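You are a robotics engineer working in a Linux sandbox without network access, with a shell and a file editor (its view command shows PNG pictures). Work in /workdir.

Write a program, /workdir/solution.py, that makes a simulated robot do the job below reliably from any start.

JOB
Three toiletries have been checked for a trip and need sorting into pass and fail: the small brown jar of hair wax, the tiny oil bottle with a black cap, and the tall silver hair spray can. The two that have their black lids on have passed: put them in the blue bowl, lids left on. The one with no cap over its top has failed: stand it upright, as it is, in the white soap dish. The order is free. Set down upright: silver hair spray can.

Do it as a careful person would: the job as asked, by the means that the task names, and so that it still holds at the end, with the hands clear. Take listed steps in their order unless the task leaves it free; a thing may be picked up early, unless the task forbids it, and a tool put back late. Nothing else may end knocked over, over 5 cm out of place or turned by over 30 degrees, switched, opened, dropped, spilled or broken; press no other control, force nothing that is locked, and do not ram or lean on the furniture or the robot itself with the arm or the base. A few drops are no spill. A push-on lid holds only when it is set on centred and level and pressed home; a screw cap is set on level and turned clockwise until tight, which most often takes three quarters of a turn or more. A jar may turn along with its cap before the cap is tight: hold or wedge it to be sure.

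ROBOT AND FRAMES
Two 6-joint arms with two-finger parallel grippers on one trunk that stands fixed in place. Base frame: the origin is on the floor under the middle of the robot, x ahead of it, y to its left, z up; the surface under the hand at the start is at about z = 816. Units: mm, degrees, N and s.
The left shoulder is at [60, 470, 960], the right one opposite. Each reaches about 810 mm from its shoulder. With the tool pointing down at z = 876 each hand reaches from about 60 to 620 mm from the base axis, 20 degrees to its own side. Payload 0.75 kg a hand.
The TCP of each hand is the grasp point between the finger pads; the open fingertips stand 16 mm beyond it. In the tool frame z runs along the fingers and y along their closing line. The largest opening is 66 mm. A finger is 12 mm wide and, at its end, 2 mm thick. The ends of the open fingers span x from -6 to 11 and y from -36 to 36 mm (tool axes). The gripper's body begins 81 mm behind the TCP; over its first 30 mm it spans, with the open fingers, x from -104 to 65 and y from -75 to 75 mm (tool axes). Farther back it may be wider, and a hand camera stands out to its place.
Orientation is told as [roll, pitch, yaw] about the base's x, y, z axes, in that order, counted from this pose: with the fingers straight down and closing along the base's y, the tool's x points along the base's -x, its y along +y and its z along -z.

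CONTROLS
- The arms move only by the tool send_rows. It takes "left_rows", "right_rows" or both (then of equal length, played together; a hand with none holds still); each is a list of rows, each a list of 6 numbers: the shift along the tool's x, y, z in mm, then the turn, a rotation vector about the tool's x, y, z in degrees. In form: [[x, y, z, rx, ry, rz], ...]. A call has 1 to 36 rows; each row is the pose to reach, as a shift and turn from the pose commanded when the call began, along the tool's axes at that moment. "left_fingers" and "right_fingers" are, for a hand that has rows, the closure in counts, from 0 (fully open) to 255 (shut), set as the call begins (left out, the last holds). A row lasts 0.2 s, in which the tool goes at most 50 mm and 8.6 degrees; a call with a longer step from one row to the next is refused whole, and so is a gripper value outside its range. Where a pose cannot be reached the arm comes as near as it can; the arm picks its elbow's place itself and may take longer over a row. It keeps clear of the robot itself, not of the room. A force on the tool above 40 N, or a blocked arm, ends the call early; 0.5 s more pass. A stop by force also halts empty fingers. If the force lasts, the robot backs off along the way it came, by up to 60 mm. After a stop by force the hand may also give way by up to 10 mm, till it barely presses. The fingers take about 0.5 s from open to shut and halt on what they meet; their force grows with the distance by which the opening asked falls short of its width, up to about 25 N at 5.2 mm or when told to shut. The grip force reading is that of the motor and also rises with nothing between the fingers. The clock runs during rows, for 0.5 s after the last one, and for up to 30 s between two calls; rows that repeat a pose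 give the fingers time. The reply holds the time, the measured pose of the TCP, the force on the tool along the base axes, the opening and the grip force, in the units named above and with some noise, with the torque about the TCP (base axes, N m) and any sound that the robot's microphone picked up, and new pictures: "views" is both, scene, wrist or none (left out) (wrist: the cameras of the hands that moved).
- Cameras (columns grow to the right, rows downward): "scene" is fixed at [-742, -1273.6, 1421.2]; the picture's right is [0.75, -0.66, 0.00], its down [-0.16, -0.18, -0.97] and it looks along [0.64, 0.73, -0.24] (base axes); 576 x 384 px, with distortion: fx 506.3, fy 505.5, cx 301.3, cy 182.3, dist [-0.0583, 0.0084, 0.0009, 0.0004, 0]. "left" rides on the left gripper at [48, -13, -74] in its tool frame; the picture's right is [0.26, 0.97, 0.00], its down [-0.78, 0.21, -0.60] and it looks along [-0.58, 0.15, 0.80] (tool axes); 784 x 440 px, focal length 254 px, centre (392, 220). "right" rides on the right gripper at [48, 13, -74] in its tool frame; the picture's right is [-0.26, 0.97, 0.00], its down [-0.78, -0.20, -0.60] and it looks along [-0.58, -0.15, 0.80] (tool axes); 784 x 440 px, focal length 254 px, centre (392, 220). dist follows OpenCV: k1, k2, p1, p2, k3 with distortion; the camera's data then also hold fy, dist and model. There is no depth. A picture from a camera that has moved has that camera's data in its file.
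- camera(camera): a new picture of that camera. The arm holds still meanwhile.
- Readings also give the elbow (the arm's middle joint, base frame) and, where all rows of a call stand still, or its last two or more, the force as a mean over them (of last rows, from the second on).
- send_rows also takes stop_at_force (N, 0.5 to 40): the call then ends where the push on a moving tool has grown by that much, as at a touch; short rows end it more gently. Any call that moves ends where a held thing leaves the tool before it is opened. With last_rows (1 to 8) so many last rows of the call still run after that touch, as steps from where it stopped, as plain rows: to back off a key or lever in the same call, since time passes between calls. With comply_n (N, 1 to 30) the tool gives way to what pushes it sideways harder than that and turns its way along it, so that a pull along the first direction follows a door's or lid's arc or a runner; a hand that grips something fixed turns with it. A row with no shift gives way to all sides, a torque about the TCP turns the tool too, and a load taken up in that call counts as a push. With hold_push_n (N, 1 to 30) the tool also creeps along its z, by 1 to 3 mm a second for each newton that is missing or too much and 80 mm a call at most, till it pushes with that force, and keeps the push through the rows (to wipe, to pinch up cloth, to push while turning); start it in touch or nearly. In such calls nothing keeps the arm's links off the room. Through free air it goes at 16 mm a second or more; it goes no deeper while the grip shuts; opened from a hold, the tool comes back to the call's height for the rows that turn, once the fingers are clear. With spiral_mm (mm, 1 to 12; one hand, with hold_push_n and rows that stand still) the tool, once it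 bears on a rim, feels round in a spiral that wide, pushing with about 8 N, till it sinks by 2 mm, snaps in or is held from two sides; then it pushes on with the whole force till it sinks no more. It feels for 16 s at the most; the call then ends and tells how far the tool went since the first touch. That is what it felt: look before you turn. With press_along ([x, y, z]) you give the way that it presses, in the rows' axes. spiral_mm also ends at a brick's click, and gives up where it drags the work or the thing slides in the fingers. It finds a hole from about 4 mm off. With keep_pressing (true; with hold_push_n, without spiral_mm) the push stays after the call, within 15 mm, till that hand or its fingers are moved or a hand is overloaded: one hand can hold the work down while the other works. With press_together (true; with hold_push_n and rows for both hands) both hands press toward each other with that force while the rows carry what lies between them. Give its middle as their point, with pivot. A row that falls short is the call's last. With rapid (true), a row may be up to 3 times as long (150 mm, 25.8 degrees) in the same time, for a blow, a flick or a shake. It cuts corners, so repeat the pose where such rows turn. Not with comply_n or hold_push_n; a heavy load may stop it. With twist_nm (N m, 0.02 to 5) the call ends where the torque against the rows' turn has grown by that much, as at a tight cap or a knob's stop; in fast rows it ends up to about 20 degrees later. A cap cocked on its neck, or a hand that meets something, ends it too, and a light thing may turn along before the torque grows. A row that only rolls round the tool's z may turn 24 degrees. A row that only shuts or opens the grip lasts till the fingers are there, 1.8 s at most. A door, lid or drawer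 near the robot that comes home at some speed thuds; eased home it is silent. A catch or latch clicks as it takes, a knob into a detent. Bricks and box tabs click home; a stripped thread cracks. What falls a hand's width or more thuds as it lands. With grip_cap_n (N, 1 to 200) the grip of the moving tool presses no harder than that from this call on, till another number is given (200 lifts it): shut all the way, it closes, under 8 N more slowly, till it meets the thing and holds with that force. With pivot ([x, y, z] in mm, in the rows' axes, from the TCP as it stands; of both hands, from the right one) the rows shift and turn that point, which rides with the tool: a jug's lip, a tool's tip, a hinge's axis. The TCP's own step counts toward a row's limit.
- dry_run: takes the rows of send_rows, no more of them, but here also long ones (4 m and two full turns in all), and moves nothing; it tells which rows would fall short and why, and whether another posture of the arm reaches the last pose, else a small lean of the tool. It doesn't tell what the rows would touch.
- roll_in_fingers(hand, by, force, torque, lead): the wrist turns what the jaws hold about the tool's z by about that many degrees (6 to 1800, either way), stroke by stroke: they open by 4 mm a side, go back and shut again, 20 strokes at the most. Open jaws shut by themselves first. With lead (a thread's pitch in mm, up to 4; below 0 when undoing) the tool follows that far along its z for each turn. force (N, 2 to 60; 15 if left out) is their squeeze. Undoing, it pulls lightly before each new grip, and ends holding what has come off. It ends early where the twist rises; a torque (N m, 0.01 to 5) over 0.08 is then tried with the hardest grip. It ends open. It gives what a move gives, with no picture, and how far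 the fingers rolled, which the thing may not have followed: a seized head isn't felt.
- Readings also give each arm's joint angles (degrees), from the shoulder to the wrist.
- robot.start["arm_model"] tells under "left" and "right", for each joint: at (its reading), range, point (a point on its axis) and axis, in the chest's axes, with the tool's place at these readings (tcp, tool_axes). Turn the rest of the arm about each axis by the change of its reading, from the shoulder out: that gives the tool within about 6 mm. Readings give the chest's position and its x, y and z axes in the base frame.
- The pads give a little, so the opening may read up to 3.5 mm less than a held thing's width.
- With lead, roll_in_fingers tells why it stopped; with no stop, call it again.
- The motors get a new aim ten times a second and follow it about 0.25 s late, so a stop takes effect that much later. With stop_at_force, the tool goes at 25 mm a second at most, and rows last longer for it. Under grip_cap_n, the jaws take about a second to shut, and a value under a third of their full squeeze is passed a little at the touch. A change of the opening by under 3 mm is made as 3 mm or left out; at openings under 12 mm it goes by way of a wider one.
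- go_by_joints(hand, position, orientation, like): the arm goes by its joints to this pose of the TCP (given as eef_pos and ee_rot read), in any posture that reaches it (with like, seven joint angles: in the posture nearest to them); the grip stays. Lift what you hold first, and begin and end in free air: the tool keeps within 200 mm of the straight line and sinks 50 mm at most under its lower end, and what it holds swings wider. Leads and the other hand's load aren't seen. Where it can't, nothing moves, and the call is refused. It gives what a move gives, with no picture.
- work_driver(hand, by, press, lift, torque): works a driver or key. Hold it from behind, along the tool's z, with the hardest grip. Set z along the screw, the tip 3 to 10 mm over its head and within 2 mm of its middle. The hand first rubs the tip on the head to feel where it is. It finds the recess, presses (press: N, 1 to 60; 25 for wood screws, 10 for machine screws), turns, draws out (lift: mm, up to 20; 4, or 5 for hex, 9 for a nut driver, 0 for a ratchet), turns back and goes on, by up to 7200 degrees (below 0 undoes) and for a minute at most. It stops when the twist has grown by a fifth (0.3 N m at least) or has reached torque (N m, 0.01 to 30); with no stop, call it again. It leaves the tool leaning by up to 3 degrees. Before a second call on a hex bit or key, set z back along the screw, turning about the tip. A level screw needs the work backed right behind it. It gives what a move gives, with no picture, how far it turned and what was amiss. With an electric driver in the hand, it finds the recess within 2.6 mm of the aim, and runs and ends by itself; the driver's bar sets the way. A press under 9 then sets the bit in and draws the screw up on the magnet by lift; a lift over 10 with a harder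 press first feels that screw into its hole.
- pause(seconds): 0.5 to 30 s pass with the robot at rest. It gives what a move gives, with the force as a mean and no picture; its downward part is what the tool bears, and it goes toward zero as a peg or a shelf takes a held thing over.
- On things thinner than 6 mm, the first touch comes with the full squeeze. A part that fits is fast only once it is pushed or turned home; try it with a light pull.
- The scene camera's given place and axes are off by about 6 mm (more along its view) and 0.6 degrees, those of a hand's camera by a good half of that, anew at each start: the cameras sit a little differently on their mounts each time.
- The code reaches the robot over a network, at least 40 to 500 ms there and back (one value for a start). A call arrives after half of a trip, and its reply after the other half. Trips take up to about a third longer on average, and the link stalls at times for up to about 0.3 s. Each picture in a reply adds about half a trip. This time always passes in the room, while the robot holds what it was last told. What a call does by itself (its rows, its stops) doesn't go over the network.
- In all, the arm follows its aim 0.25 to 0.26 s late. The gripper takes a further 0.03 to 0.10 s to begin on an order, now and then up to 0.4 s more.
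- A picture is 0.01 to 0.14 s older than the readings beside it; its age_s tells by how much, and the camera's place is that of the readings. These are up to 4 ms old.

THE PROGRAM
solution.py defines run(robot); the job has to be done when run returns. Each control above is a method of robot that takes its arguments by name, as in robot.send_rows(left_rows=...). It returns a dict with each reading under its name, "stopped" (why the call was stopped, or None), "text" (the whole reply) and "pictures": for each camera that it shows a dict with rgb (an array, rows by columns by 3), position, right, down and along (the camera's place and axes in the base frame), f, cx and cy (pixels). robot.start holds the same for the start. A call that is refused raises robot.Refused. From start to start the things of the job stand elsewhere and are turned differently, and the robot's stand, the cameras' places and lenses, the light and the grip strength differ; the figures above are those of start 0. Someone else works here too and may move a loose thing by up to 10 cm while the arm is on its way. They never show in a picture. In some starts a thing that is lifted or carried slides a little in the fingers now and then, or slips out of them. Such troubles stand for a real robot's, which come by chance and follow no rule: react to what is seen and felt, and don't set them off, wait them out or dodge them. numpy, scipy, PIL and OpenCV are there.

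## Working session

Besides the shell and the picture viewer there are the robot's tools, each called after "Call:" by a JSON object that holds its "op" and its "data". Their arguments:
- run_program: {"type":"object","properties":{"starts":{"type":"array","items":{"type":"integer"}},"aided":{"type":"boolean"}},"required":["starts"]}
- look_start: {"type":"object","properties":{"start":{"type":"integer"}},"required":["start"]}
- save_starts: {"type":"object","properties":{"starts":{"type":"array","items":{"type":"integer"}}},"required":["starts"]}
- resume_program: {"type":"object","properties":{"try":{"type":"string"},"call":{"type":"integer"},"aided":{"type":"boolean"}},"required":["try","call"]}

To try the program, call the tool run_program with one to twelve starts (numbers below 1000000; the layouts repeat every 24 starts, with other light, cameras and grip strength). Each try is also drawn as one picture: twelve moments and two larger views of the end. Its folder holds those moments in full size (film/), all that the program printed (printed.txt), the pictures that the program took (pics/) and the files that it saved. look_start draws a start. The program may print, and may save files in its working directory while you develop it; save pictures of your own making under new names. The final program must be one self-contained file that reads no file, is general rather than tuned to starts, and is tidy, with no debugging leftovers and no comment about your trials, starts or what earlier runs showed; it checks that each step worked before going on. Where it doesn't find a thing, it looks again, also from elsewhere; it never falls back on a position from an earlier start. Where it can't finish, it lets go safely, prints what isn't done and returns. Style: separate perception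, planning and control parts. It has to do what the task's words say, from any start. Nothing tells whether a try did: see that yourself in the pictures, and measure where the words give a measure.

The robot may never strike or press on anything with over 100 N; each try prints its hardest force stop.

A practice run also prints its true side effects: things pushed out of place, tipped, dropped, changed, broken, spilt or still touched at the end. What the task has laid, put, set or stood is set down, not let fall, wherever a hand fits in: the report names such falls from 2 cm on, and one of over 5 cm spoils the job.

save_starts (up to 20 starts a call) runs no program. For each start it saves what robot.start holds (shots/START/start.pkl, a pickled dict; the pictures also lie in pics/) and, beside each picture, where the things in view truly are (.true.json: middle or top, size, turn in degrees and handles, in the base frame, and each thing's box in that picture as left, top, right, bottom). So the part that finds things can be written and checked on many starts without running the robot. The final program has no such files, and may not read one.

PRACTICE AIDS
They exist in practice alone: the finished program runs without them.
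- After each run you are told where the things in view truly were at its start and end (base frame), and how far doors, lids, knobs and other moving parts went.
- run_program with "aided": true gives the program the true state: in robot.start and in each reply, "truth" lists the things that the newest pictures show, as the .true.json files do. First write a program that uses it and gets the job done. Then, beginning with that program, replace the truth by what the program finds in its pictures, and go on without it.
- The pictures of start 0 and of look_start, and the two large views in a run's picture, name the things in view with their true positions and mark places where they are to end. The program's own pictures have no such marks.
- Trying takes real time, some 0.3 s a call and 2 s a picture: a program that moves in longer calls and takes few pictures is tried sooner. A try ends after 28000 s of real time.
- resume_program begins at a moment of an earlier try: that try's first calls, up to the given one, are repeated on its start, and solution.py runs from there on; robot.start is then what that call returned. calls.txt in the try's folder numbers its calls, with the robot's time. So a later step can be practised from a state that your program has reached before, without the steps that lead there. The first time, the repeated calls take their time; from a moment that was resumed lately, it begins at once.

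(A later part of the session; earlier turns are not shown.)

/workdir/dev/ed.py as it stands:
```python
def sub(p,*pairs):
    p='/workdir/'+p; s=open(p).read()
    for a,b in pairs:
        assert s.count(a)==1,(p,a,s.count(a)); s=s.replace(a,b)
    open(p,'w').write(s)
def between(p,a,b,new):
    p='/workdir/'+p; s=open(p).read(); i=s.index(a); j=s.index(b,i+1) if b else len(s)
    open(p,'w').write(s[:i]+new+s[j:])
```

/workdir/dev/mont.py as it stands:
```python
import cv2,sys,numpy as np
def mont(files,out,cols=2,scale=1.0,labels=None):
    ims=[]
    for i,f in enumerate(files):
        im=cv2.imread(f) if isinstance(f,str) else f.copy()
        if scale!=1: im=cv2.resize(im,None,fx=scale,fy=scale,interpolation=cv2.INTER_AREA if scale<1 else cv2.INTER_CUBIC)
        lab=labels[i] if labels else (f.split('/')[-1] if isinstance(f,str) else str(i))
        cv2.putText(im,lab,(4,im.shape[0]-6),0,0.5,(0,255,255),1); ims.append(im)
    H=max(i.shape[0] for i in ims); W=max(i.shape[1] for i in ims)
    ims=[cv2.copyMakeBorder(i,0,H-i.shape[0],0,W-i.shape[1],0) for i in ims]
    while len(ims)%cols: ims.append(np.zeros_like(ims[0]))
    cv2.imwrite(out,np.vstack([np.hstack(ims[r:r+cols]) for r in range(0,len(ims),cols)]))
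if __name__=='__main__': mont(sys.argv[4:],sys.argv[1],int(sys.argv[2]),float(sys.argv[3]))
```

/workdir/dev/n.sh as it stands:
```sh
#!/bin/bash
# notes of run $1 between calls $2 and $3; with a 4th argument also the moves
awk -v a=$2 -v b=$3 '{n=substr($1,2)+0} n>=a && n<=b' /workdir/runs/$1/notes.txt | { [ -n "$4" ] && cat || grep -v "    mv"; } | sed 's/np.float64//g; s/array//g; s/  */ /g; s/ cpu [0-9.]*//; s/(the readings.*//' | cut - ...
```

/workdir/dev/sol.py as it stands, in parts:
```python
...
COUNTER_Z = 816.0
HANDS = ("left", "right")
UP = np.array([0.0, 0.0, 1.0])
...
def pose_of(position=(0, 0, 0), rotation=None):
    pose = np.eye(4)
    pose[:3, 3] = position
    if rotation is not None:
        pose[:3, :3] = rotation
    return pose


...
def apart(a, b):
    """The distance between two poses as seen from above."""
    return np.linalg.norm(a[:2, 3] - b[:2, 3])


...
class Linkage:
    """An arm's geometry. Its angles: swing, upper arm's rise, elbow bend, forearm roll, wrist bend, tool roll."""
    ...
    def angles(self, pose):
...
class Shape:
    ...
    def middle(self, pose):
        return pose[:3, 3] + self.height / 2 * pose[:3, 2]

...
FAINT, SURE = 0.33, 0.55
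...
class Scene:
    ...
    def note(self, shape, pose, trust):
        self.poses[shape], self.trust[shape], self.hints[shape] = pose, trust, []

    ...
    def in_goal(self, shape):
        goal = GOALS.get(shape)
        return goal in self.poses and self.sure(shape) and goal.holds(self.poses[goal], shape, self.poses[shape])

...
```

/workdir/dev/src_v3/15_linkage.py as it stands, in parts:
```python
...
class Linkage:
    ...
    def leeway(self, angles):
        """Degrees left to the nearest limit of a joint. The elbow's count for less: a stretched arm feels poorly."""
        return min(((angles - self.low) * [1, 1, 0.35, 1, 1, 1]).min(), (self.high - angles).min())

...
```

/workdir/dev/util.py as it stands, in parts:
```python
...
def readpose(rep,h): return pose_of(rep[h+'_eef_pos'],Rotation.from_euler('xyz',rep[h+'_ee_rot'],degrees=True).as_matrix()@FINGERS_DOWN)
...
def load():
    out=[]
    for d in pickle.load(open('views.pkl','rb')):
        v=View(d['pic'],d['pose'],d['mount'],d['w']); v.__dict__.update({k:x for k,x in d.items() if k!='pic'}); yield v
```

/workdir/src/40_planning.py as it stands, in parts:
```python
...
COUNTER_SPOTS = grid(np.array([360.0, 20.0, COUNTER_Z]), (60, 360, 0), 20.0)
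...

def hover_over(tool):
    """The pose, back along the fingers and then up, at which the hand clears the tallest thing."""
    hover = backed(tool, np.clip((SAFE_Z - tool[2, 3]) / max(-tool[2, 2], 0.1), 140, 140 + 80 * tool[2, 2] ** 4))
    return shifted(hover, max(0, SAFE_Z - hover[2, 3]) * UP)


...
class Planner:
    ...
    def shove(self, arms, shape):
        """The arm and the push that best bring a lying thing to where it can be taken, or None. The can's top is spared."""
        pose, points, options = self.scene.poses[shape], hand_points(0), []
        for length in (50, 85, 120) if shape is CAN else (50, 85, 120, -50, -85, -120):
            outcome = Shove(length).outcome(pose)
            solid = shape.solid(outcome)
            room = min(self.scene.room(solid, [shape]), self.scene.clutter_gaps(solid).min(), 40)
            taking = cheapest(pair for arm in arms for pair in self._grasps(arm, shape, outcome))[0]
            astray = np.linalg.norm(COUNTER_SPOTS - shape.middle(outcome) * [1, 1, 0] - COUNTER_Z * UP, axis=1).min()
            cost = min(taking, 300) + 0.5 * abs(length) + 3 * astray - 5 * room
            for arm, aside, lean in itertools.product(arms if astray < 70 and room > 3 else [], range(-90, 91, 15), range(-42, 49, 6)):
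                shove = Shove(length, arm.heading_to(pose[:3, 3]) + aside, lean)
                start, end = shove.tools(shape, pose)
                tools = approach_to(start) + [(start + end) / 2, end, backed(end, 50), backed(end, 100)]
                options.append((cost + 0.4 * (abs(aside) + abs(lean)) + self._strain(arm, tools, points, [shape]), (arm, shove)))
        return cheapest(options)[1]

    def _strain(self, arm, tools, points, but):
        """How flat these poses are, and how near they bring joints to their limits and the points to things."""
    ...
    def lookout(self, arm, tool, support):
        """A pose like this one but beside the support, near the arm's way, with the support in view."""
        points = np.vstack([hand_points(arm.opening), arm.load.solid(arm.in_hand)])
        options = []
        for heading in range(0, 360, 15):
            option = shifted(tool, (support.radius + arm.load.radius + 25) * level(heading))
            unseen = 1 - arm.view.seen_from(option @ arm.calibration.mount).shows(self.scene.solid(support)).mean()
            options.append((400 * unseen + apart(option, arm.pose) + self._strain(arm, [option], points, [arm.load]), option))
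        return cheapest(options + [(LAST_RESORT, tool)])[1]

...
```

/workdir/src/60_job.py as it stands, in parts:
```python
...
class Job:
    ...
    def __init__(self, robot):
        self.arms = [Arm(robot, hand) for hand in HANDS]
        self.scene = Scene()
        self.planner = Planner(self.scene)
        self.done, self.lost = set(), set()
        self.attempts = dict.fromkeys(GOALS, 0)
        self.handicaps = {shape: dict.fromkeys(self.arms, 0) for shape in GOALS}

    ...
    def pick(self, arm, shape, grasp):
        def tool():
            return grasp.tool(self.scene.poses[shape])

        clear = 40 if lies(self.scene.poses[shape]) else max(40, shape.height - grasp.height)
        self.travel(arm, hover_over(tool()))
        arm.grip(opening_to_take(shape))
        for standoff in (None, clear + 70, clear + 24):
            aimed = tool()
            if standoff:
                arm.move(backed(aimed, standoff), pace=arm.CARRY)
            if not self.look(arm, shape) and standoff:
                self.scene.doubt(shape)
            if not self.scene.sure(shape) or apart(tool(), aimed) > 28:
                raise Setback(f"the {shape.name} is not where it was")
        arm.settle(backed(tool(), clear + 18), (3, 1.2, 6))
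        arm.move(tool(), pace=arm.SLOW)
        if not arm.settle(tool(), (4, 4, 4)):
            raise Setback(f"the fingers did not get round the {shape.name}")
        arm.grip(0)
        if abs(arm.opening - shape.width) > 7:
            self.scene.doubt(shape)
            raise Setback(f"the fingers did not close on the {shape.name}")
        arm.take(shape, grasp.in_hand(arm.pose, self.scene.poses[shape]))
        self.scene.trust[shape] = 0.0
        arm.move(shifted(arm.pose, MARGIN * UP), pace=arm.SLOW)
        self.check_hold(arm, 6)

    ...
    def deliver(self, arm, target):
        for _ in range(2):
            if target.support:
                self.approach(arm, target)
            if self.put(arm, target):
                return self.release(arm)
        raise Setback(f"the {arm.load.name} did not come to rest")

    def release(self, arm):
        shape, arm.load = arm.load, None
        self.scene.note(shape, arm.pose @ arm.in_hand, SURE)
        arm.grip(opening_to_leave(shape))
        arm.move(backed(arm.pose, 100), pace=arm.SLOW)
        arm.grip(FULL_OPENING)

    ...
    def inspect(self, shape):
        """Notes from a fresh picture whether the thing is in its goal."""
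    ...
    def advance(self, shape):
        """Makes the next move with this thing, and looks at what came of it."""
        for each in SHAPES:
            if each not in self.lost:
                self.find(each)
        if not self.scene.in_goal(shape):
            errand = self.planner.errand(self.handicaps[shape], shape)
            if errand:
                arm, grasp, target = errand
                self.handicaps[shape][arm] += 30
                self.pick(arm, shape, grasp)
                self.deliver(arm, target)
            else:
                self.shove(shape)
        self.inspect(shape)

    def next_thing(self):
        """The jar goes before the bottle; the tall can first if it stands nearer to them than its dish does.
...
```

```bash
cd /workdir; dev/n.sh 013_start1683 44 150 x | cut -c1-140 | grep -v "mv . lower" | head -90
```

```text
[44 89s] mv l go [ 348 140 1067] miss [-0.6 1.3 -1.3] dz 1.4 w 66.0 Fz 7.2
[45 89s] look ['jar'] jar? [404 114 817] t0 0.45 e[74 33]; jar~[339 80] 0.47
[45 89s] SETBACK the hair wax jar is not where it was
[45 89s] RECOVER
[45 89s] FIND jar
[46 93s] mv l go [ 330 111 1102] miss [ 1.3 -0.8 1.6] dz -1.6 w 66.0 Fz -13.6
[47 94s] look ['jar'] jar [342 77 804] t0 0.79 e[12 -4]
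[47 94s] PICK right jar h63 L18 z38
[48 100s] mv l go [ 295 420 1135] miss [-0.8 -0.1 -0.1] dz 0.1 w 66.0 Fz 9.0
[49 105s] mv r go [ 314 23 1067] miss [ -2. 0.2 -12.5] dz 12.5 w 66.0 Fz 8.6
[50 106s] look ['jar'] jar [336 81 813] t0 0.86 e[6 0]
[51 108s] mv r pick [322 53 956] miss [-4.3 5.3 -7.3] dz 8.2 w 66.0 Fz 7.3
[52 109s] look ['jar'] jar [336 81 813] t0 0.88 e[6 0]
[53 111s] mv r pick [328 66 913] miss [2.2 0.4 2. ] dz -2.6 w 66.0 Fz -1.6
[54 112s] look ['jar'] jar [336 81 813] t0 0.88 e[6 1]
[55 113s] mv r settle [329 68 907] miss [-1.4 -0.2 -1.3] dz 1.7 w 66.0 Fz 6.4
[56 116s] mv r pick [337 84 852] miss [ 0.3 0.2 -0.4] dz 0.3 w 66.0 Fz 1.5
[58 118s] mv r pick [338 87 866] miss [-6.7 0.6 -6.7] dz 8.4 w 51.0 Fz -10.6
[59 119s] look [] held [ 2.7 0. -0.3] tilt 4.0
[59 119s] APPROACH right ('bowl', None, False)
[59 119s] berth 16 (([ 7.9, 11.5, 0. ]), 55, 0)
[60 124s] mv r go [220 3 939] miss [-1.8 0.9 0.5] dz 0.2 w 51.0 Fz -11.3
[61 125s] look ['bowl'] bowl [321 -78 815] t0 1.00 e[-2 2]; held [ 3.7 -0.2 -0.1] tilt 2.7
[61 125s] PUT right ('bowl', None, False)
[61 125s] berth 9 (([ 7.8, 11.7, 0. ]), 56, 0)
[62 129s] mv r go [330 -63 940] miss [1.6 0.5 3.7] dz -4.0 w 51.0 Fz 2.5
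[63 129s] look ['bowl'] bowl [328 -79 812] t0 1.00 e[5 1]; held [ 4. -0.1 -0.2] tilt 1.2
[73 141s] look [] held [ 4.3 -0.2 -0.2] tilt 0.7
[82 151s] look [] held [ 4.4 -0.2 -0.2] tilt 0.7
[82 151s] RELEASE right
[84 157s] mv r release [322 -88 953] miss [-1.3 -1.8 -3.5] dz 3.8 w 66.0 Fz -8.9
[84 157s] INSPECT jar
[85 160s] mv r go [ 325 -100 1102] miss [-0.5 -2.7 2.5] dz -2.5 w 66.0 Fz -15.1
[86 161s] look ['jar', 'bowl'] jar [339 -60 815] t3 0.87 e[8 5]; bowl [330 -78 814] t0 1.00 e[7 2]
[86 161s] SABOTAGE belief bot [-3.5 78.6 0. ]
[86 161s] PICK right bot h69 L24 z37
[87 180s] mv r go [ 266 168 1067] miss [-54.2 5.2 -5. ] dz 26.3 w 66.0 Fz -3.8
[87 180s] SETBACK the right arm did not get where it was sent
[87 180s] RECOVER
[88 182s] mv r withdraw [ 234 69 1169] miss [-20.1 -1.1 -6.3] dz 13.9 w 66.0 Fz 5.0
[88 182s] INSPECT jar
[89 186s] mv r go [ 328 -98 1102] miss [ 1.6 -0.1 2.6] dz -2.6 w 66.0 Fz 14.3
[90 187s] look ['jar', 'bowl'] jar [339 -61 815] t3 0.90 e[7 4]; bowl [330 -79 814] t0 1.00 e[7 1]
[90 187s] PICK left bot h-45 L18 z37
[91 202s] mv r go [ 295 -420 1135] miss [-3.7 -0.3 2.9] dz -2.9 w 66.0 Fz 8.0
[92 206s] mv l go [ 249 284 1067] miss [-0.1 -0.4 -0.7] dz 0.7 w 66.0 Fz 6.9
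[94 208s] look ['bot'] bot [298 162 818] t0 0.86 e[8 1]
[94 208s] SETBACK the oil bottle is not where it was
[94 208s] RECOVER
[95 210s] INSPECT jar
[96 214s] mv l go [ 295 420 1135] miss [-1.1 0.2 -0.1] dz 0.1 w 66.0 Fz -11.6
[97 218s] mv r go [ 327 -98 1102] miss [ 2.4 3.3 -9.4] dz 9.4 w 66.0 Fz 13.8
[98 219s] look ['jar', 'bowl'] jar [339 -62 818] t3 0.90 e[7 3]; bowl [330 -79 814] t0 1.00 e[7 1]
[98 219s] PICK right bot h69 L24 z37
[99 239s] mv r go [ 271 89 1067] miss [-1. -1.1 1.1] dz -0.6 w 66.0 Fz 9.4
[101 242s] look ['bot'] bot [298 166 808] t0 0.86 e[8 5]
[102 244s] mv r pick [282 124 950] miss [0.3 0.8 1.8] dz -1.8 w 51.0 Fz 7.0
[103 245s] look ['bot'] bot [294 160 813] t0 0.86 e[ 4 -1]
[104 247s] mv r pick [285 136 914] miss [0.8 1.4 0.5] dz -0.8 w 51.0 Fz -2.3
[105 248s] look ['bot'] bot [295 161 813] t0 0.86 e[5 0]
[106 249s] mv r settle [287 139 908] miss [0.1 0.8 0.3] dz -0.3 w 51.0 Fz -3.4
[107 252s] mv r pick [296 163 851] miss [ 1.1 0.2 -0.6] dz 0.1 w 51.0 Fz -1.2
[109 254s] mv r pick [297 165 865] miss [-1.3 -0.2 -2.4] dz 2.7 w 30.2 Fz -1.6
[110 255s] look [] held [ 4.7 -0.1 -0.5] tilt 0.2
[110 255s] APPROACH right ('bowl', None, False)
[110 255s] berth 44 (([-19.3, -28. , 0. ]), 55, 0)
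[111 258s] STOP stopped in row 3 (right hand): the force on the tool passed its limit at 40 N 
[111 258s] mv r go [225 -15 938] miss [ 145.5 4.1 -134.4] dz 65.3 w 30.2 Fz 3.9
[111 258s] SETBACK the right arm stopped: stopped in row 3 (right hand): the force on the tool passed its limit at 40 N 
[111 258s] RECOVER
[111 258s] SET_ASIDE right
[112 259s] look [] held [ 4.6 -0.1 -0.3] tilt 1.1
[112 259s] PUT right (None, ([293. , 154.9, 872.6]), np.False_)
[112 259s] berth 23 (([300., 120., 0.]), 68, 0)
[113 260s] STOP stopped in row 3 (right hand): the force on the tool passed its limit at 40 N 
[113 260s] mv r go [301 124 876] miss [ 12.8 -13.9 -21.6] dz 15.1 w 30.1 Fz -3.4
[113 260s] SETBACK the right arm stopped: stopped in row 3 (right hand): the force on the tool passed its limit at 40 N 
[113 260s] SETBACK the right arm stopped: stopped in row 3 (right hand): the force on the tool passed its limit at 40 N 
[113 260s] SET_ASIDE right
[114 261s] look [] held [ 4.4 -0.1 -0.1] tilt 2.0
[114 261s] PUT right (None, ([294.1, 144.6, 862.8]), np.False_)
[114 261s] berth 19 (([300., 120., 0.]), 68, 0)
[115 264s] mv r go [301 124 876] miss [ 1.8 -0.9 -0. ] dz -0.7 w 30.1 Fz -3.2
[116 264s] look [] held [ 4.6 -0.1 -0.4] tilt 0.1
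[118 267s] look [] held [ 4.6 -0.1 -0.4] tilt 0.4
[129 278s] look [] held [ 4.5 -0.1 -0.3] tilt 0.4
[129 278s] RELEASE right
[131 284s] mv r release [286 86 942] miss [-1.9 1.2 -1.3] dz 2.0 w 45.1 Fz -0.4
[133 288s] mv r withdraw [ 265 31 1068] miss [0.4 0.7 1. ] dz -1.1 w 66.0 Fz -9.4
[133 288s] INSPECT jar
```

```bash
cd /workdir; dev/n.sh 012_start1208 50 100 | cut -c1-140 | head -24
```

```text
[50 107s] look ['jar'] jar [356 -44 816] t0 0.89 e[-10 -4]
[54 114s] look [] held [ 2.1 -0.2 -1. ] tilt 0.6
[54 114s] APPROACH right ('bowl', None, False)
[54 114s] berth 5 (([10.3, 9.5, 0. ]), 43, 0)
[56 120s] look ['bowl'] bowl [ 353 -218 811] t0 0.86 e[ 2 -11]; held [ 2.1 -0.2 -0.9] tilt 0.6
[56 120s] berth 5 (([10.6, 9.1, 0. ]), 41, 0)
[57 124s] SABOTAGE jarbowl
[60 130s] RECOVER
[61 133s] FIND jar
[63 138s] look ['jar'] jar [ 374 -216 818] t17 0.89 e[ 2 -8]
[63 138s] INSPECT jar
[65 148s] look ['jar', 'bowl'] jar [ 369 -212 823] t16 0.89 e[-3 -4]; bowl [ 342 -209 815] t0 0.86 e[-9 -2]
[65 148s] PICK right bot h63 L18 z37
[68 166s] look ['bot'] bot [319 38 814] t0 0.84 e[-7 -2]
[70 170s] look ['bot'] bot [318 38 818] t0 0.84 e[-8 -3]
[72 173s] look ['bot'] bot [318 37 818] t0 0.84 e[-8 -4]
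[77 181s] look [] held [ 1.3 -0.1 -2.2] tilt 0.7
[77 181s] APPROACH right ('bowl', None, False)
[77 181s] berth 53 (([-27.9, -25.8, 0. ]), 43, 0)
[79 190s] look ['bowl'] jar [ 384 -223 819] t16 0.89 e[ 12 -16]; bowl [ 357 -220 811] t0 0.86 e[ 6 -14]; held [ 2.1 -0.1 -2.6] tilt 1.2
[79 190s] PUT right ('bowl', None, False)
[79 190s] berth 61 (([-27.6, -23.1, 0. ]), 40, 0)
[81 197s] look ['bowl'] jar? [ 368 -215 824] t16 0.89 e[-4 -7]; bowl [ 341 -212 816] t0 0.86 e[-10 -5]; held [ 1.4 -0.3 -2.3] tilt 1.4
[89 207s] look [] held [ 1.3 -0.2 -2.2] tilt 0.5
```

```bash
cd /workdir/dev; cat > fb.py <<'E'
from util import *
import glob
R=[]
for f in sorted(glob.glob('/workdir/runs/0[01]*/log.pkl')):
    L=pickle.load(open(f,'rb')); st=L[0][2]
    K={h:Linkage(st['arm_model'][h],pose_of(st['chest position'])) for h in HANDS}
    for i,(tag,cmd,rep) in enumerate(L[1:],1):
        h='left' if 'left_rows' in cmd else 'right'
        if h+'_eef_pos' not in rep: continue
        q=K[h].angles(readpose(rep,h))
        if rep['stopped'] and 'force' in rep['stopped']: print(f.split('/')[3],i,tag,'bend %.0f rise %.0f'%(q[2],q[1]),np.round(rep[h+'_eef_pos']),rep['stopped'][11:18],len(cmd[h+'_rows']))
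        if rep[h+'_eef_pos'][2]>880 or rep[h+'_gripper_width']>60: R.append((q[2],np.linalg.norm(rep[h+'_force'])))
R=np.array(R)
for a in range(10,100,8):
    m=(R[:,0]>=a)&(R[:,0]<a+8)
    if m.any(): print(a,m.sum(),'median %.0f p95 %.0f max %.0f'%(np.median(R[m,1]),np.percentile(R[m,1],95),R[m,1].max()))
E
python3 fb.py
```

```text
007_start1 135 move<_move bend 90 rise 65 [ 397. -191.  918.] row 12  12
007_start5 176 move<_move bend 73 rise 54 [ 410. -199.  912.] row 2 ( 2
010_start3 119 move<_move bend 23 rise 26 [310. -53. 914.] row 18  36
010_start3 138 move<_move bend 48 rise 64 [ 277.  -50. 1125.] row 6 ( 17
010_start3 271 move<_move bend 77 rise 50 [311.  39. 859.] row 4 ( 4
010_start3 274 move<_move bend 94 rise 56 [ 437. -235.  833.] row 24  27
011_start3 93 move<_move bend 29 rise 28 [281. 140. 915.] row 8 ( 21
013_start1683 111 move<_move bend 18 rise 18 [287. 159. 876.] row 3 ( 21
013_start1683 113 move<_move bend 26 rise 22 [288. 148. 864.] row 3 ( 6
10 14 median 23 p95 33 max 36
18 46 median 29 p95 33 max 38
26 104 median 27 p95 35 max 38
34 212 median 24 p95 32 max 35
42 308 median 19 p95 29 max 32
50 378 median 21 p95 26 max 28
58 546 median 15 p95 22 max 25
66 570 median 13 p95 20 max 34
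74 394 median 10 p95 19 max 22
82 748 median 10 p95 17 max 21
90 429 median 8 p95 17 max 35
98 387 median 8 p95 15 max 33
```

```bash
cd /workdir/dev; sed -n 25,50p plan_test.py; python3 - <<'E'
from ed import *
sub('src/15_linkage.py',('''        """Degrees left to the nearest limit of a joint. The elbow's count for less: a stretched arm feels poorly."""
        return min(((angles - self.low) * [1, 1, 0.35, 1, 1, 1]).min(), (self.high - angles).min())''',
'''        """Degrees left to the nearest limit of a joint. The elbow stays well bent: a stretched arm reads friction as force."""
        return min((angles - self.low).min(), (self.high - angles).min(), (angles[2] - 26) / 1.5)'''))
E
python3 build.py; python3 plan_test.py 2>&1 | cut -c1-230
```

```text
            r=job.planner.route(arm,p); hs.append(int(carry(r[0]@ih,sh.surface)[:,2].min()-816))
            lw=min(arm.leeway(x) for a0,a1 in zip([arm.pose]+r,r) for x in arm.way(a0,a1,np.linspace(0,1,9)))
            if lw<0: hs.append('LW%.0f'%lw)
            arm.reading=p
        job.scene.note(sh,b.pose(job.scene,sh,ih),.9); arm.load=None
        out.append(f'{arm.hand[0]} L{g.lean} h{g.height}>{SN[tg.support]}{"~" if tg.lying else ""} tip{b.tip} o{np.linalg.norm(b.offset) if tg.support else 0:.0f} c{c:.0f} {hs} {time.process_time()-t:.0f}s'.replace("'",''))
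        if job.scene.in_goal(sh): return out,True
    return out,False
if __name__=='__main__':
    for s in map(int,sys.argv[1:]) if sys.argv[1:] else range(24):
        job=layout(s); line=[]
        while (sh:=job.next_thing()):
            o,ok=chain(job,sh); job.done.add(sh); line.append(SN[sh]+('' if ok else ' FAIL')+': '+' | '.join(o))
        print(s,' ; '.join(line))
0 can: l L24 h132>dish tip0 o0 c0 [b, 48, 50, 84, h, 14, 39] 0s ; jar: r L12 h38>bowl tip0 o14 c3 [b, 78, 94, 102, h, 24, 85] 1s ; bot: r L6 h37>bowl tip0 o36 c10 [b, 50, 73, 108, h, 47, 91] 6s
1 can: l L12 h132>dish tip0 o0 c0 [b, 71, 86, 110, h, 14, 39] 0s ; jar: r L12 h38>bowl tip0 o14 c3 [b, 40, 56, 87, h, 24, 88] 1s ; bot: r L24 h37>bowl tip0 o36 c34 [b, 51, 50, 109, h, 27, 91] 8s
2 can: l L12 h132>dish tip0 o0 c0 [b, 69, 84, 104, h, 14, 39] 0s ; jar: r L18 h38>bowl tip0 o14 c9 [b, 38, 45, 91, h, 26, 88] 1s ; bot: r L30 h37>bowl tip7 o34 c53 [b, 47, 36, 106, h, 15, 85] 12s
3 can: l L12 h132>dish tip0 o0 c0 [b, 103, 122, 95, h, 14, 39] 0s ; jar: r L18 h38>bowl tip0 o14 c9 [b, 37, 44, 81, h, 47, 88] 1s ; bot: r L30 h37>bowl tip0 o36 c53 [b, 46, 35, 103, h, 18, 88] 16s
4 can: l L12 h132>dish tip0 o0 c0 [b, 72, 87, 99, h, 15, 39] 0s ; jar: r L12 h38>bowl tip0 o14 c3 [b, 51, 66, 80, h, 24, 88] 1s ; bot: r L18 h37>bowl tip0 o36 c26 [b, 50, 57, 98, h, 18, 91] 7s
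5 can: l L12 h132>dish tip0 o0 c0 [b, 57, 72, 86, h, 15, 39] 0s ; jar: r L18 h38>bowl tip0 o14 c9 [b, 53, 60, 86, h, 24, 88] 1s ; bot: r L24 h37>bowl tip0 o36 c34 [b, 50, 49, 103, h, 24, 91] 9s
6 can: l L12 h132>dish tip0 o0 c0 [b, 62, 77, 89, h, 15, 38] 0s ; jar: r L18 h38>bowl tip0 o14 c9 [b, 52, 59, 97, h, 39, 88] 1s ; bot: r L24 h37>bowl tip0 o36 c34 [b, 46, 44, 112, h, 24, 91] 11s
7 can: l L12 h132>dish tip0 o0 c0 [b, 72, 87, 110, h, 15, 38] 0s ; jar: r L12 h38>bowl tip0 o14 c3 [b, 38, 54, 81, h, 45, 85] 1s ; bot: r L24 h37>bowl tip0 o36 c34 [b, 50, 49, 104, h, 21, 91] 12s
8 can: l L18 h132>dish tip0 o0 c0 [b, 50, 59, 111, h, 15, 39] 0s ; jar: r L12 h38>bowl tip0 o14 c3 [b, 55, 69, 95, h, 33, 88] 1s ; bot: r L18 h37>bowl tip0 o36 c26 [b, 53, 60, 111, h, 30, 91] 8s
9 can: l L12 h132>dish tip0 o0 c0 [b, 80, 95, 105, h, 14, 39] 0s ; jar: r L12 h38>bowl tip0 o14 c3 [b, 43, 58, 85, h, 23, 88] 1s ; bot: r L18 h37>bowl tip0 o36 c26 [b, 37, 44, 102, h, 30, 91] 9s
10 can: l L12 h132>dish tip0 o0 c0 [b, 59, 74, 90, h, 14, 38] 0s ; jar: r L12 h38>bowl tip0 o14 c3 [b, 50, 65, 101, h, 24, 88] 1s ; bot: r L18 h37>bowl tip0 o36 c26 [b, 46, 53, 116, h, 33, 91] 8s
11 can: l L12 h132>dish tip0 o0 c0 [b, 85, 101, 106, h, 15, 38] 0s ; jar: r L12 h38>bowl tip0 o14 c3 [b, 42, 58, 85, h, 23, 88] 1s ; bot: r L18 h37>bowl tip0 o36 c26 [b, 37, 44, 102, h, 38, 91] 10s
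12 can: l L12 h132>dish tip0 o0 c0 [b, 60, 75, 103, h, 15, 39] 0s ; jar: r L12 h38>bowl tip0 o14 c3 [b, 52, 67, 78, h, 24, 88] 1s ; bot: r L18 h37>bowl tip0 o36 c26 [b, 46, 53, 96, h, 27, 91] 8s
13 can: l L12 h132>dish tip0 o0 c0 [b, 87, 104, 108, h, 14, 38] 0s ; jar: r L12 h38>bowl tip0 o14 c3 [b, 41, 57, 95, h, 23, 88] 1s ; bot: r L24 h37>bowl tip0 o36 c35 [b, 52, 51, 115, h, 18, 88] 10s
14 can: l L12 h132>dish tip0 o0 c0 [b, 66, 81, 86, h, 15, 39] 0s ; jar: r L12 h38>bowl tip0 o14 c3 [b, 34, 51, 82, h, 39, 85] 2s ; bot: r L24 h37>bowl tip0 o36 c34 [b, 47, 45, 105, h, 21, 91] 11s
15 can: l L12 h132>dish tip0 o0 c0 [b, 41, 58, 110, h, 14, 38] 0s ; jar: r L12 h38>bowl tip0 o14 c3 [b, 67, 82, 93, h, 23, 88] 0s ; bot: r L12 h37>bowl tip0 o36 c16 [b, 54, 69, 104, h, 38, 91] 6s
16 can: l L12 h132>dish tip0 o0 c0 [b, 54, 69, 112, h, 15, 39] 0s ; jar: r L12 h38>bowl tip0 o14 c3 [b, 68, 83, 97, h, 23, 88] 1s ; bot: r L12 h37>bowl tip0 o36 c17 [b, 50, 65, 108, h, 30, 91] 8s
17 can: l L12 h132>dish tip0 o0 c0 [b, 83, 98, 76, h, 15, 38] 0s ; jar: r L12 h38>bowl tip0 o14 c3 [b, 46, 61, 97, h, 24, 88] 1s ; bot: r L18 h37>bowl tip0 o36 c26 [b, 41, 48, 113, h, 30, 91] 8s
18 can: l L12 h132>dish tip0 o0 c0 [b, 74, 88, 118, h, 15, 39] 0s ; jar: r L12 h38>bowl tip0 o14 c3 [b, 47, 62, 101, h, 24, 88] 1s ; bot: r L18 h37>bowl tip0 o36 c26 [b, 42, 49, 116, h, 38, 91] 8s
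19 jar: r L12 h38>bowl tip0 o14 c3 [b, 55, 70, 95, h, 27, 88] 1s ; bot: r L18 h37>bowl tip0 o36 c26 [b, 53, 61, 110, h, 27, 91] 7s ; can: l L12 h132>dish tip0 o0 c0 [b, 69, 83, 102, h, 14, 39] 0s
20 can: l L12 h132>dish tip0 o0 c0 [b, 42, 58, 104, h, 15, 39] 0s ; jar: r L12 h38>bowl tip0 o14 c3 [b, 78, 94, 100, h, 21, 88] 1s ; bot: r L6 h37>bowl tip0 o36 c10 [b, 50, 73, 106, h, 47, 91] 6s
21 can: l L12 h132>dish tip0 o0 c0 [b, 41, 57, 87, h, 15, 38] 0s ; jar: r L12 h38>bowl tip0 o14 c3 [b, 57, 72, 95, h, 24, 88] 0s ; bot: r L12 h37>bowl tip0 o36 c16 [b, 44, 60, 106, h, 42, 91] 6s
22 can: l L12 h132>dish tip0 o0 c0 [b, 45, 61, 95, h, 15, 39] 0s ; jar: r L12 h38>bowl tip0 o14 c3 [b, 66, 81, 98, h, 24, 88] 1s ; bot: r L12 h37>bowl tip0 o36 c17 [b, 48, 63, 109, h, 30, 91] 7s
23 can: l L12 h132>dish tip0 o0 c0 [b, 48, 64, 83, h, 15, 39] 0s ; jar: r L12 h38>bowl tip0 o14 c3 [b, 58, 73, 89, h, 24, 88] 1s ; bot: r L12 h37>bowl tip0 o36 c16 [b, 39, 56, 101, h, 30, 91] 7s
```

```bash
cd /workdir/dev; python3 - <<'E'
from ed import *
sub('src/40_planning.py',
('''def hover_over(tool):''','''def astray(point):
    """How far the point is from the middle strip of the counter, where nothing rolls off the edge or into the sink."""
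    return np.linalg.norm(point[:2] - point[:2].clip(COUNTER_SPOTS.min(axis=0)[:2], COUNTER_SPOTS.max(axis=0)[:2]))


def hover_over(tool):'''),
('''            astray = np.linalg.norm(COUNTER_SPOTS - shape.middle(outcome) * [1, 1, 0] - COUNTER_Z * UP, axis=1).min()
            cost = min(taking, 300) + 0.5 * abs(length) + 3 * astray - 5 * room
''','''            out = astray(shape.middle(outcome))
            cost = min(taking, 300) + 0.5 * abs(length) + 3 * out - 5 * room
'''),('arms if astray < 70','arms if out < 70'),
('''            options.append((400 * unseen + apart(option, arm.pose) + self._strain(arm, [option], points, [arm.load]), option))
''','''            cost = 400 * unseen + 3 * astray(option[:3, 3]) + apart(option, arm.pose)
            options.append((cost + self._strain(arm, [option], points, [arm.load]), option))
'''))
sub('src/60_job.py',
('self.done, self.lost = set(), set()','self.done, self.lost, self.unsettled = set(), set(), set()'),
('''        self.scene.trust[shape] = 0.0
''','''        self.scene.trust[shape] = 0.0
        self.unsettled.add(shape)
'''),
('''        self.scene.note(shape, arm.pose @ arm.in_hand, SURE)
''','''        self.scene.note(shape, arm.pose @ arm.in_hand, SURE)
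        self.unsettled.discard(shape)
'''))
between('src/60_job.py','        if not self.scene.in_goal(shape):\n            errand','        self.inspect(shape)\n\n    def next','''        arrived = self.scene.in_goal(shape)
        if not arrived or shape in self.unsettled:
            errand = self.planner.errand(self.handicaps[shape], shape)
            self.unsettled.discard(shape)
            if errand:
                arm, grasp, target = errand
                self.handicaps[shape][arm] += 30
                self.pick(arm, shape, grasp)
                self.deliver(arm, target)
            elif not arrived:
                self.shove(shape)
''')
sub('src/60_job.py',('''"""Makes the next move with this thing, and looks at what came of it."""''','''"""Makes the next move with this thing, and looks at what came of it. What fell into its goal is set down anew."""'''))
E
python3 build.py; python3 plan_test.py 0 1 2 3 7 14 16 21 2>&1 | cut -c1-230; cat plan_fall.py
```

```text
0 can: l L24 h132>dish tip0 o0 c0 [b, 48, 50, 84, h, 14, 39] 0s ; jar: r L12 h38>bowl tip0 o14 c3 [b, 78, 94, 102, h, 24, 88] 1s ; bot: r L6 h37>bowl tip0 o36 c10 [b, 50, 73, 108, h, 47, 91] 7s
1 can: l L12 h132>dish tip0 o0 c0 [b, 71, 86, 110, h, 14, 39] 0s ; jar: r L12 h38>bowl tip0 o14 c3 [b, 40, 56, 87, h, 24, 88] 1s ; bot: r L24 h37>bowl tip0 o36 c34 [b, 51, 50, 109, h, 27, 91] 9s
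2 can: l L12 h132>dish tip0 o0 c0 [b, 69, 84, 104, h, 14, 39] 0s ; jar: r L18 h38>bowl tip0 o14 c9 [b, 38, 45, 91, h, 26, 88] 1s ; bot: r L30 h37>bowl tip7 o34 c53 [b, 47, 36, 106, h, 36, 88] 14s
3 can: l L12 h132>dish tip0 o0 c0 [b, 103, 122, 95, h, 14, 39] 0s ; jar: r L18 h38>bowl tip0 o14 c9 [b, 37, 44, 81, h, 17, 85] 1s ; bot: r L30 h37>bowl tip0 o36 c53 [b, 46, 35, 103, h, 84, 94] 18s
7 can: l L12 h132>dish tip0 o0 c0 [b, 72, 87, 110, h, 15, 38] 0s ; jar: r L12 h38>bowl tip0 o14 c3 [b, 38, 54, 81, h, 15, 88] 1s ; bot: r L24 h37>bowl tip0 o36 c34 [b, 50, 49, 104, h, 81, 94] 12s
14 can: l L12 h132>dish tip0 o0 c0 [b, 66, 81, 86, h, 15, 39] 0s ; jar: r L12 h38>bowl tip0 o14 c3 [b, 34, 51, 82, h, 15, 88] 1s ; bot: r L24 h37>bowl tip0 o36 c34 [b, 47, 45, 105, h, 81, 94] 11s
16 can: l L12 h132>dish tip0 o0 c0 [b, 54, 69, 112, h, 39, 39] 0s ; jar: r L12 h38>bowl tip0 o14 c3 [b, 68, 83, 97, h, 23, 88] 1s ; bot: r L12 h37>bowl tip0 o36 c17 [b, 50, 65, 108, h, 60, 91] 7s
21 can: l L12 h132>dish tip0 o0 c0 [b, 41, 57, 87, h, 15, 38] 0s ; jar: r L12 h38>bowl tip0 o14 c3 [b, 57, 72, 95, h, 24, 88] 0s ; bot: r L12 h37>bowl tip0 o36 c16 [b, 44, 60, 106, h, 42, 91] 6s
from plan_test import *
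sh={'can':CAN,'jar':JAR,'bot':BOTTLE}[sys.argv[1]]
for k in range(int(sys.argv[2]),int(sys.argv[3])):
    rng=np.random.default_rng(k); job=layout(k%24); P=job.scene.poses
    if sh is not CAN: P[CAN]=shifted(P[DISH],10*UP)
    if sh is BOTTLE: P[JAR]=shifted(P[BOWL],[10,8,7])
    a,b=P[sh][:3,3],P[GOALS[sh]][:3,3]
    while 1:
        h=rng.uniform(0,360); foot=a+rng.uniform(0,.8)*(b-a)*[1,1,0]+np.r_[rng.normal(0,25,2),0]+sh.radius*level(h)
        Q=sh.rested(pose_of(foot,turn(h*UP)@turn([0,90,0]))); S=carry(Q,sh.surface); m=sh.middle(Q)
        if job.scene.room(S,[sh])>0 and job.scene.clutter_gaps(S).min()>5 and 260<m[0]<480: break
    P[sh]=Q; o,ok=chain(job,sh)
    print(k,m[:2].astype(int),'h%.0f'%((h-job.arms[0 if m[1]>0 else 1].heading_to(m)+180)%360-180),'' if ok else 'FAIL',' | '.join(o),flush=True)
```

```bash
cd /workdir; ls; wc -l src/*.py; cat dev/build.py
```

```text
dev
pics
runs
shots
solution.py
src
start0
tools_truth.py
view
   99 src/10_geometry.py
   53 src/15_linkage.py
  210 src/20_shapes.py
  368 src/30_perception.py
  289 src/35_scene.py
  311 src/40_planning.py
  146 src/50_control.py
  298 src/60_job.py
 1774 total
import glob,sys
src=''.join(open(f).read() for f in sorted(glob.glob('/workdir/src/*.py'))).rstrip()+'\n'
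open('/workdir/dev/sol.py','w').write(src)
if len(sys.argv)>1:
    extra=''.join(open('/workdir/dev/'+f).read() for f in sys.argv[1:] if f!='final')
    open('/workdir/solution.py','w').write(src+extra)
```

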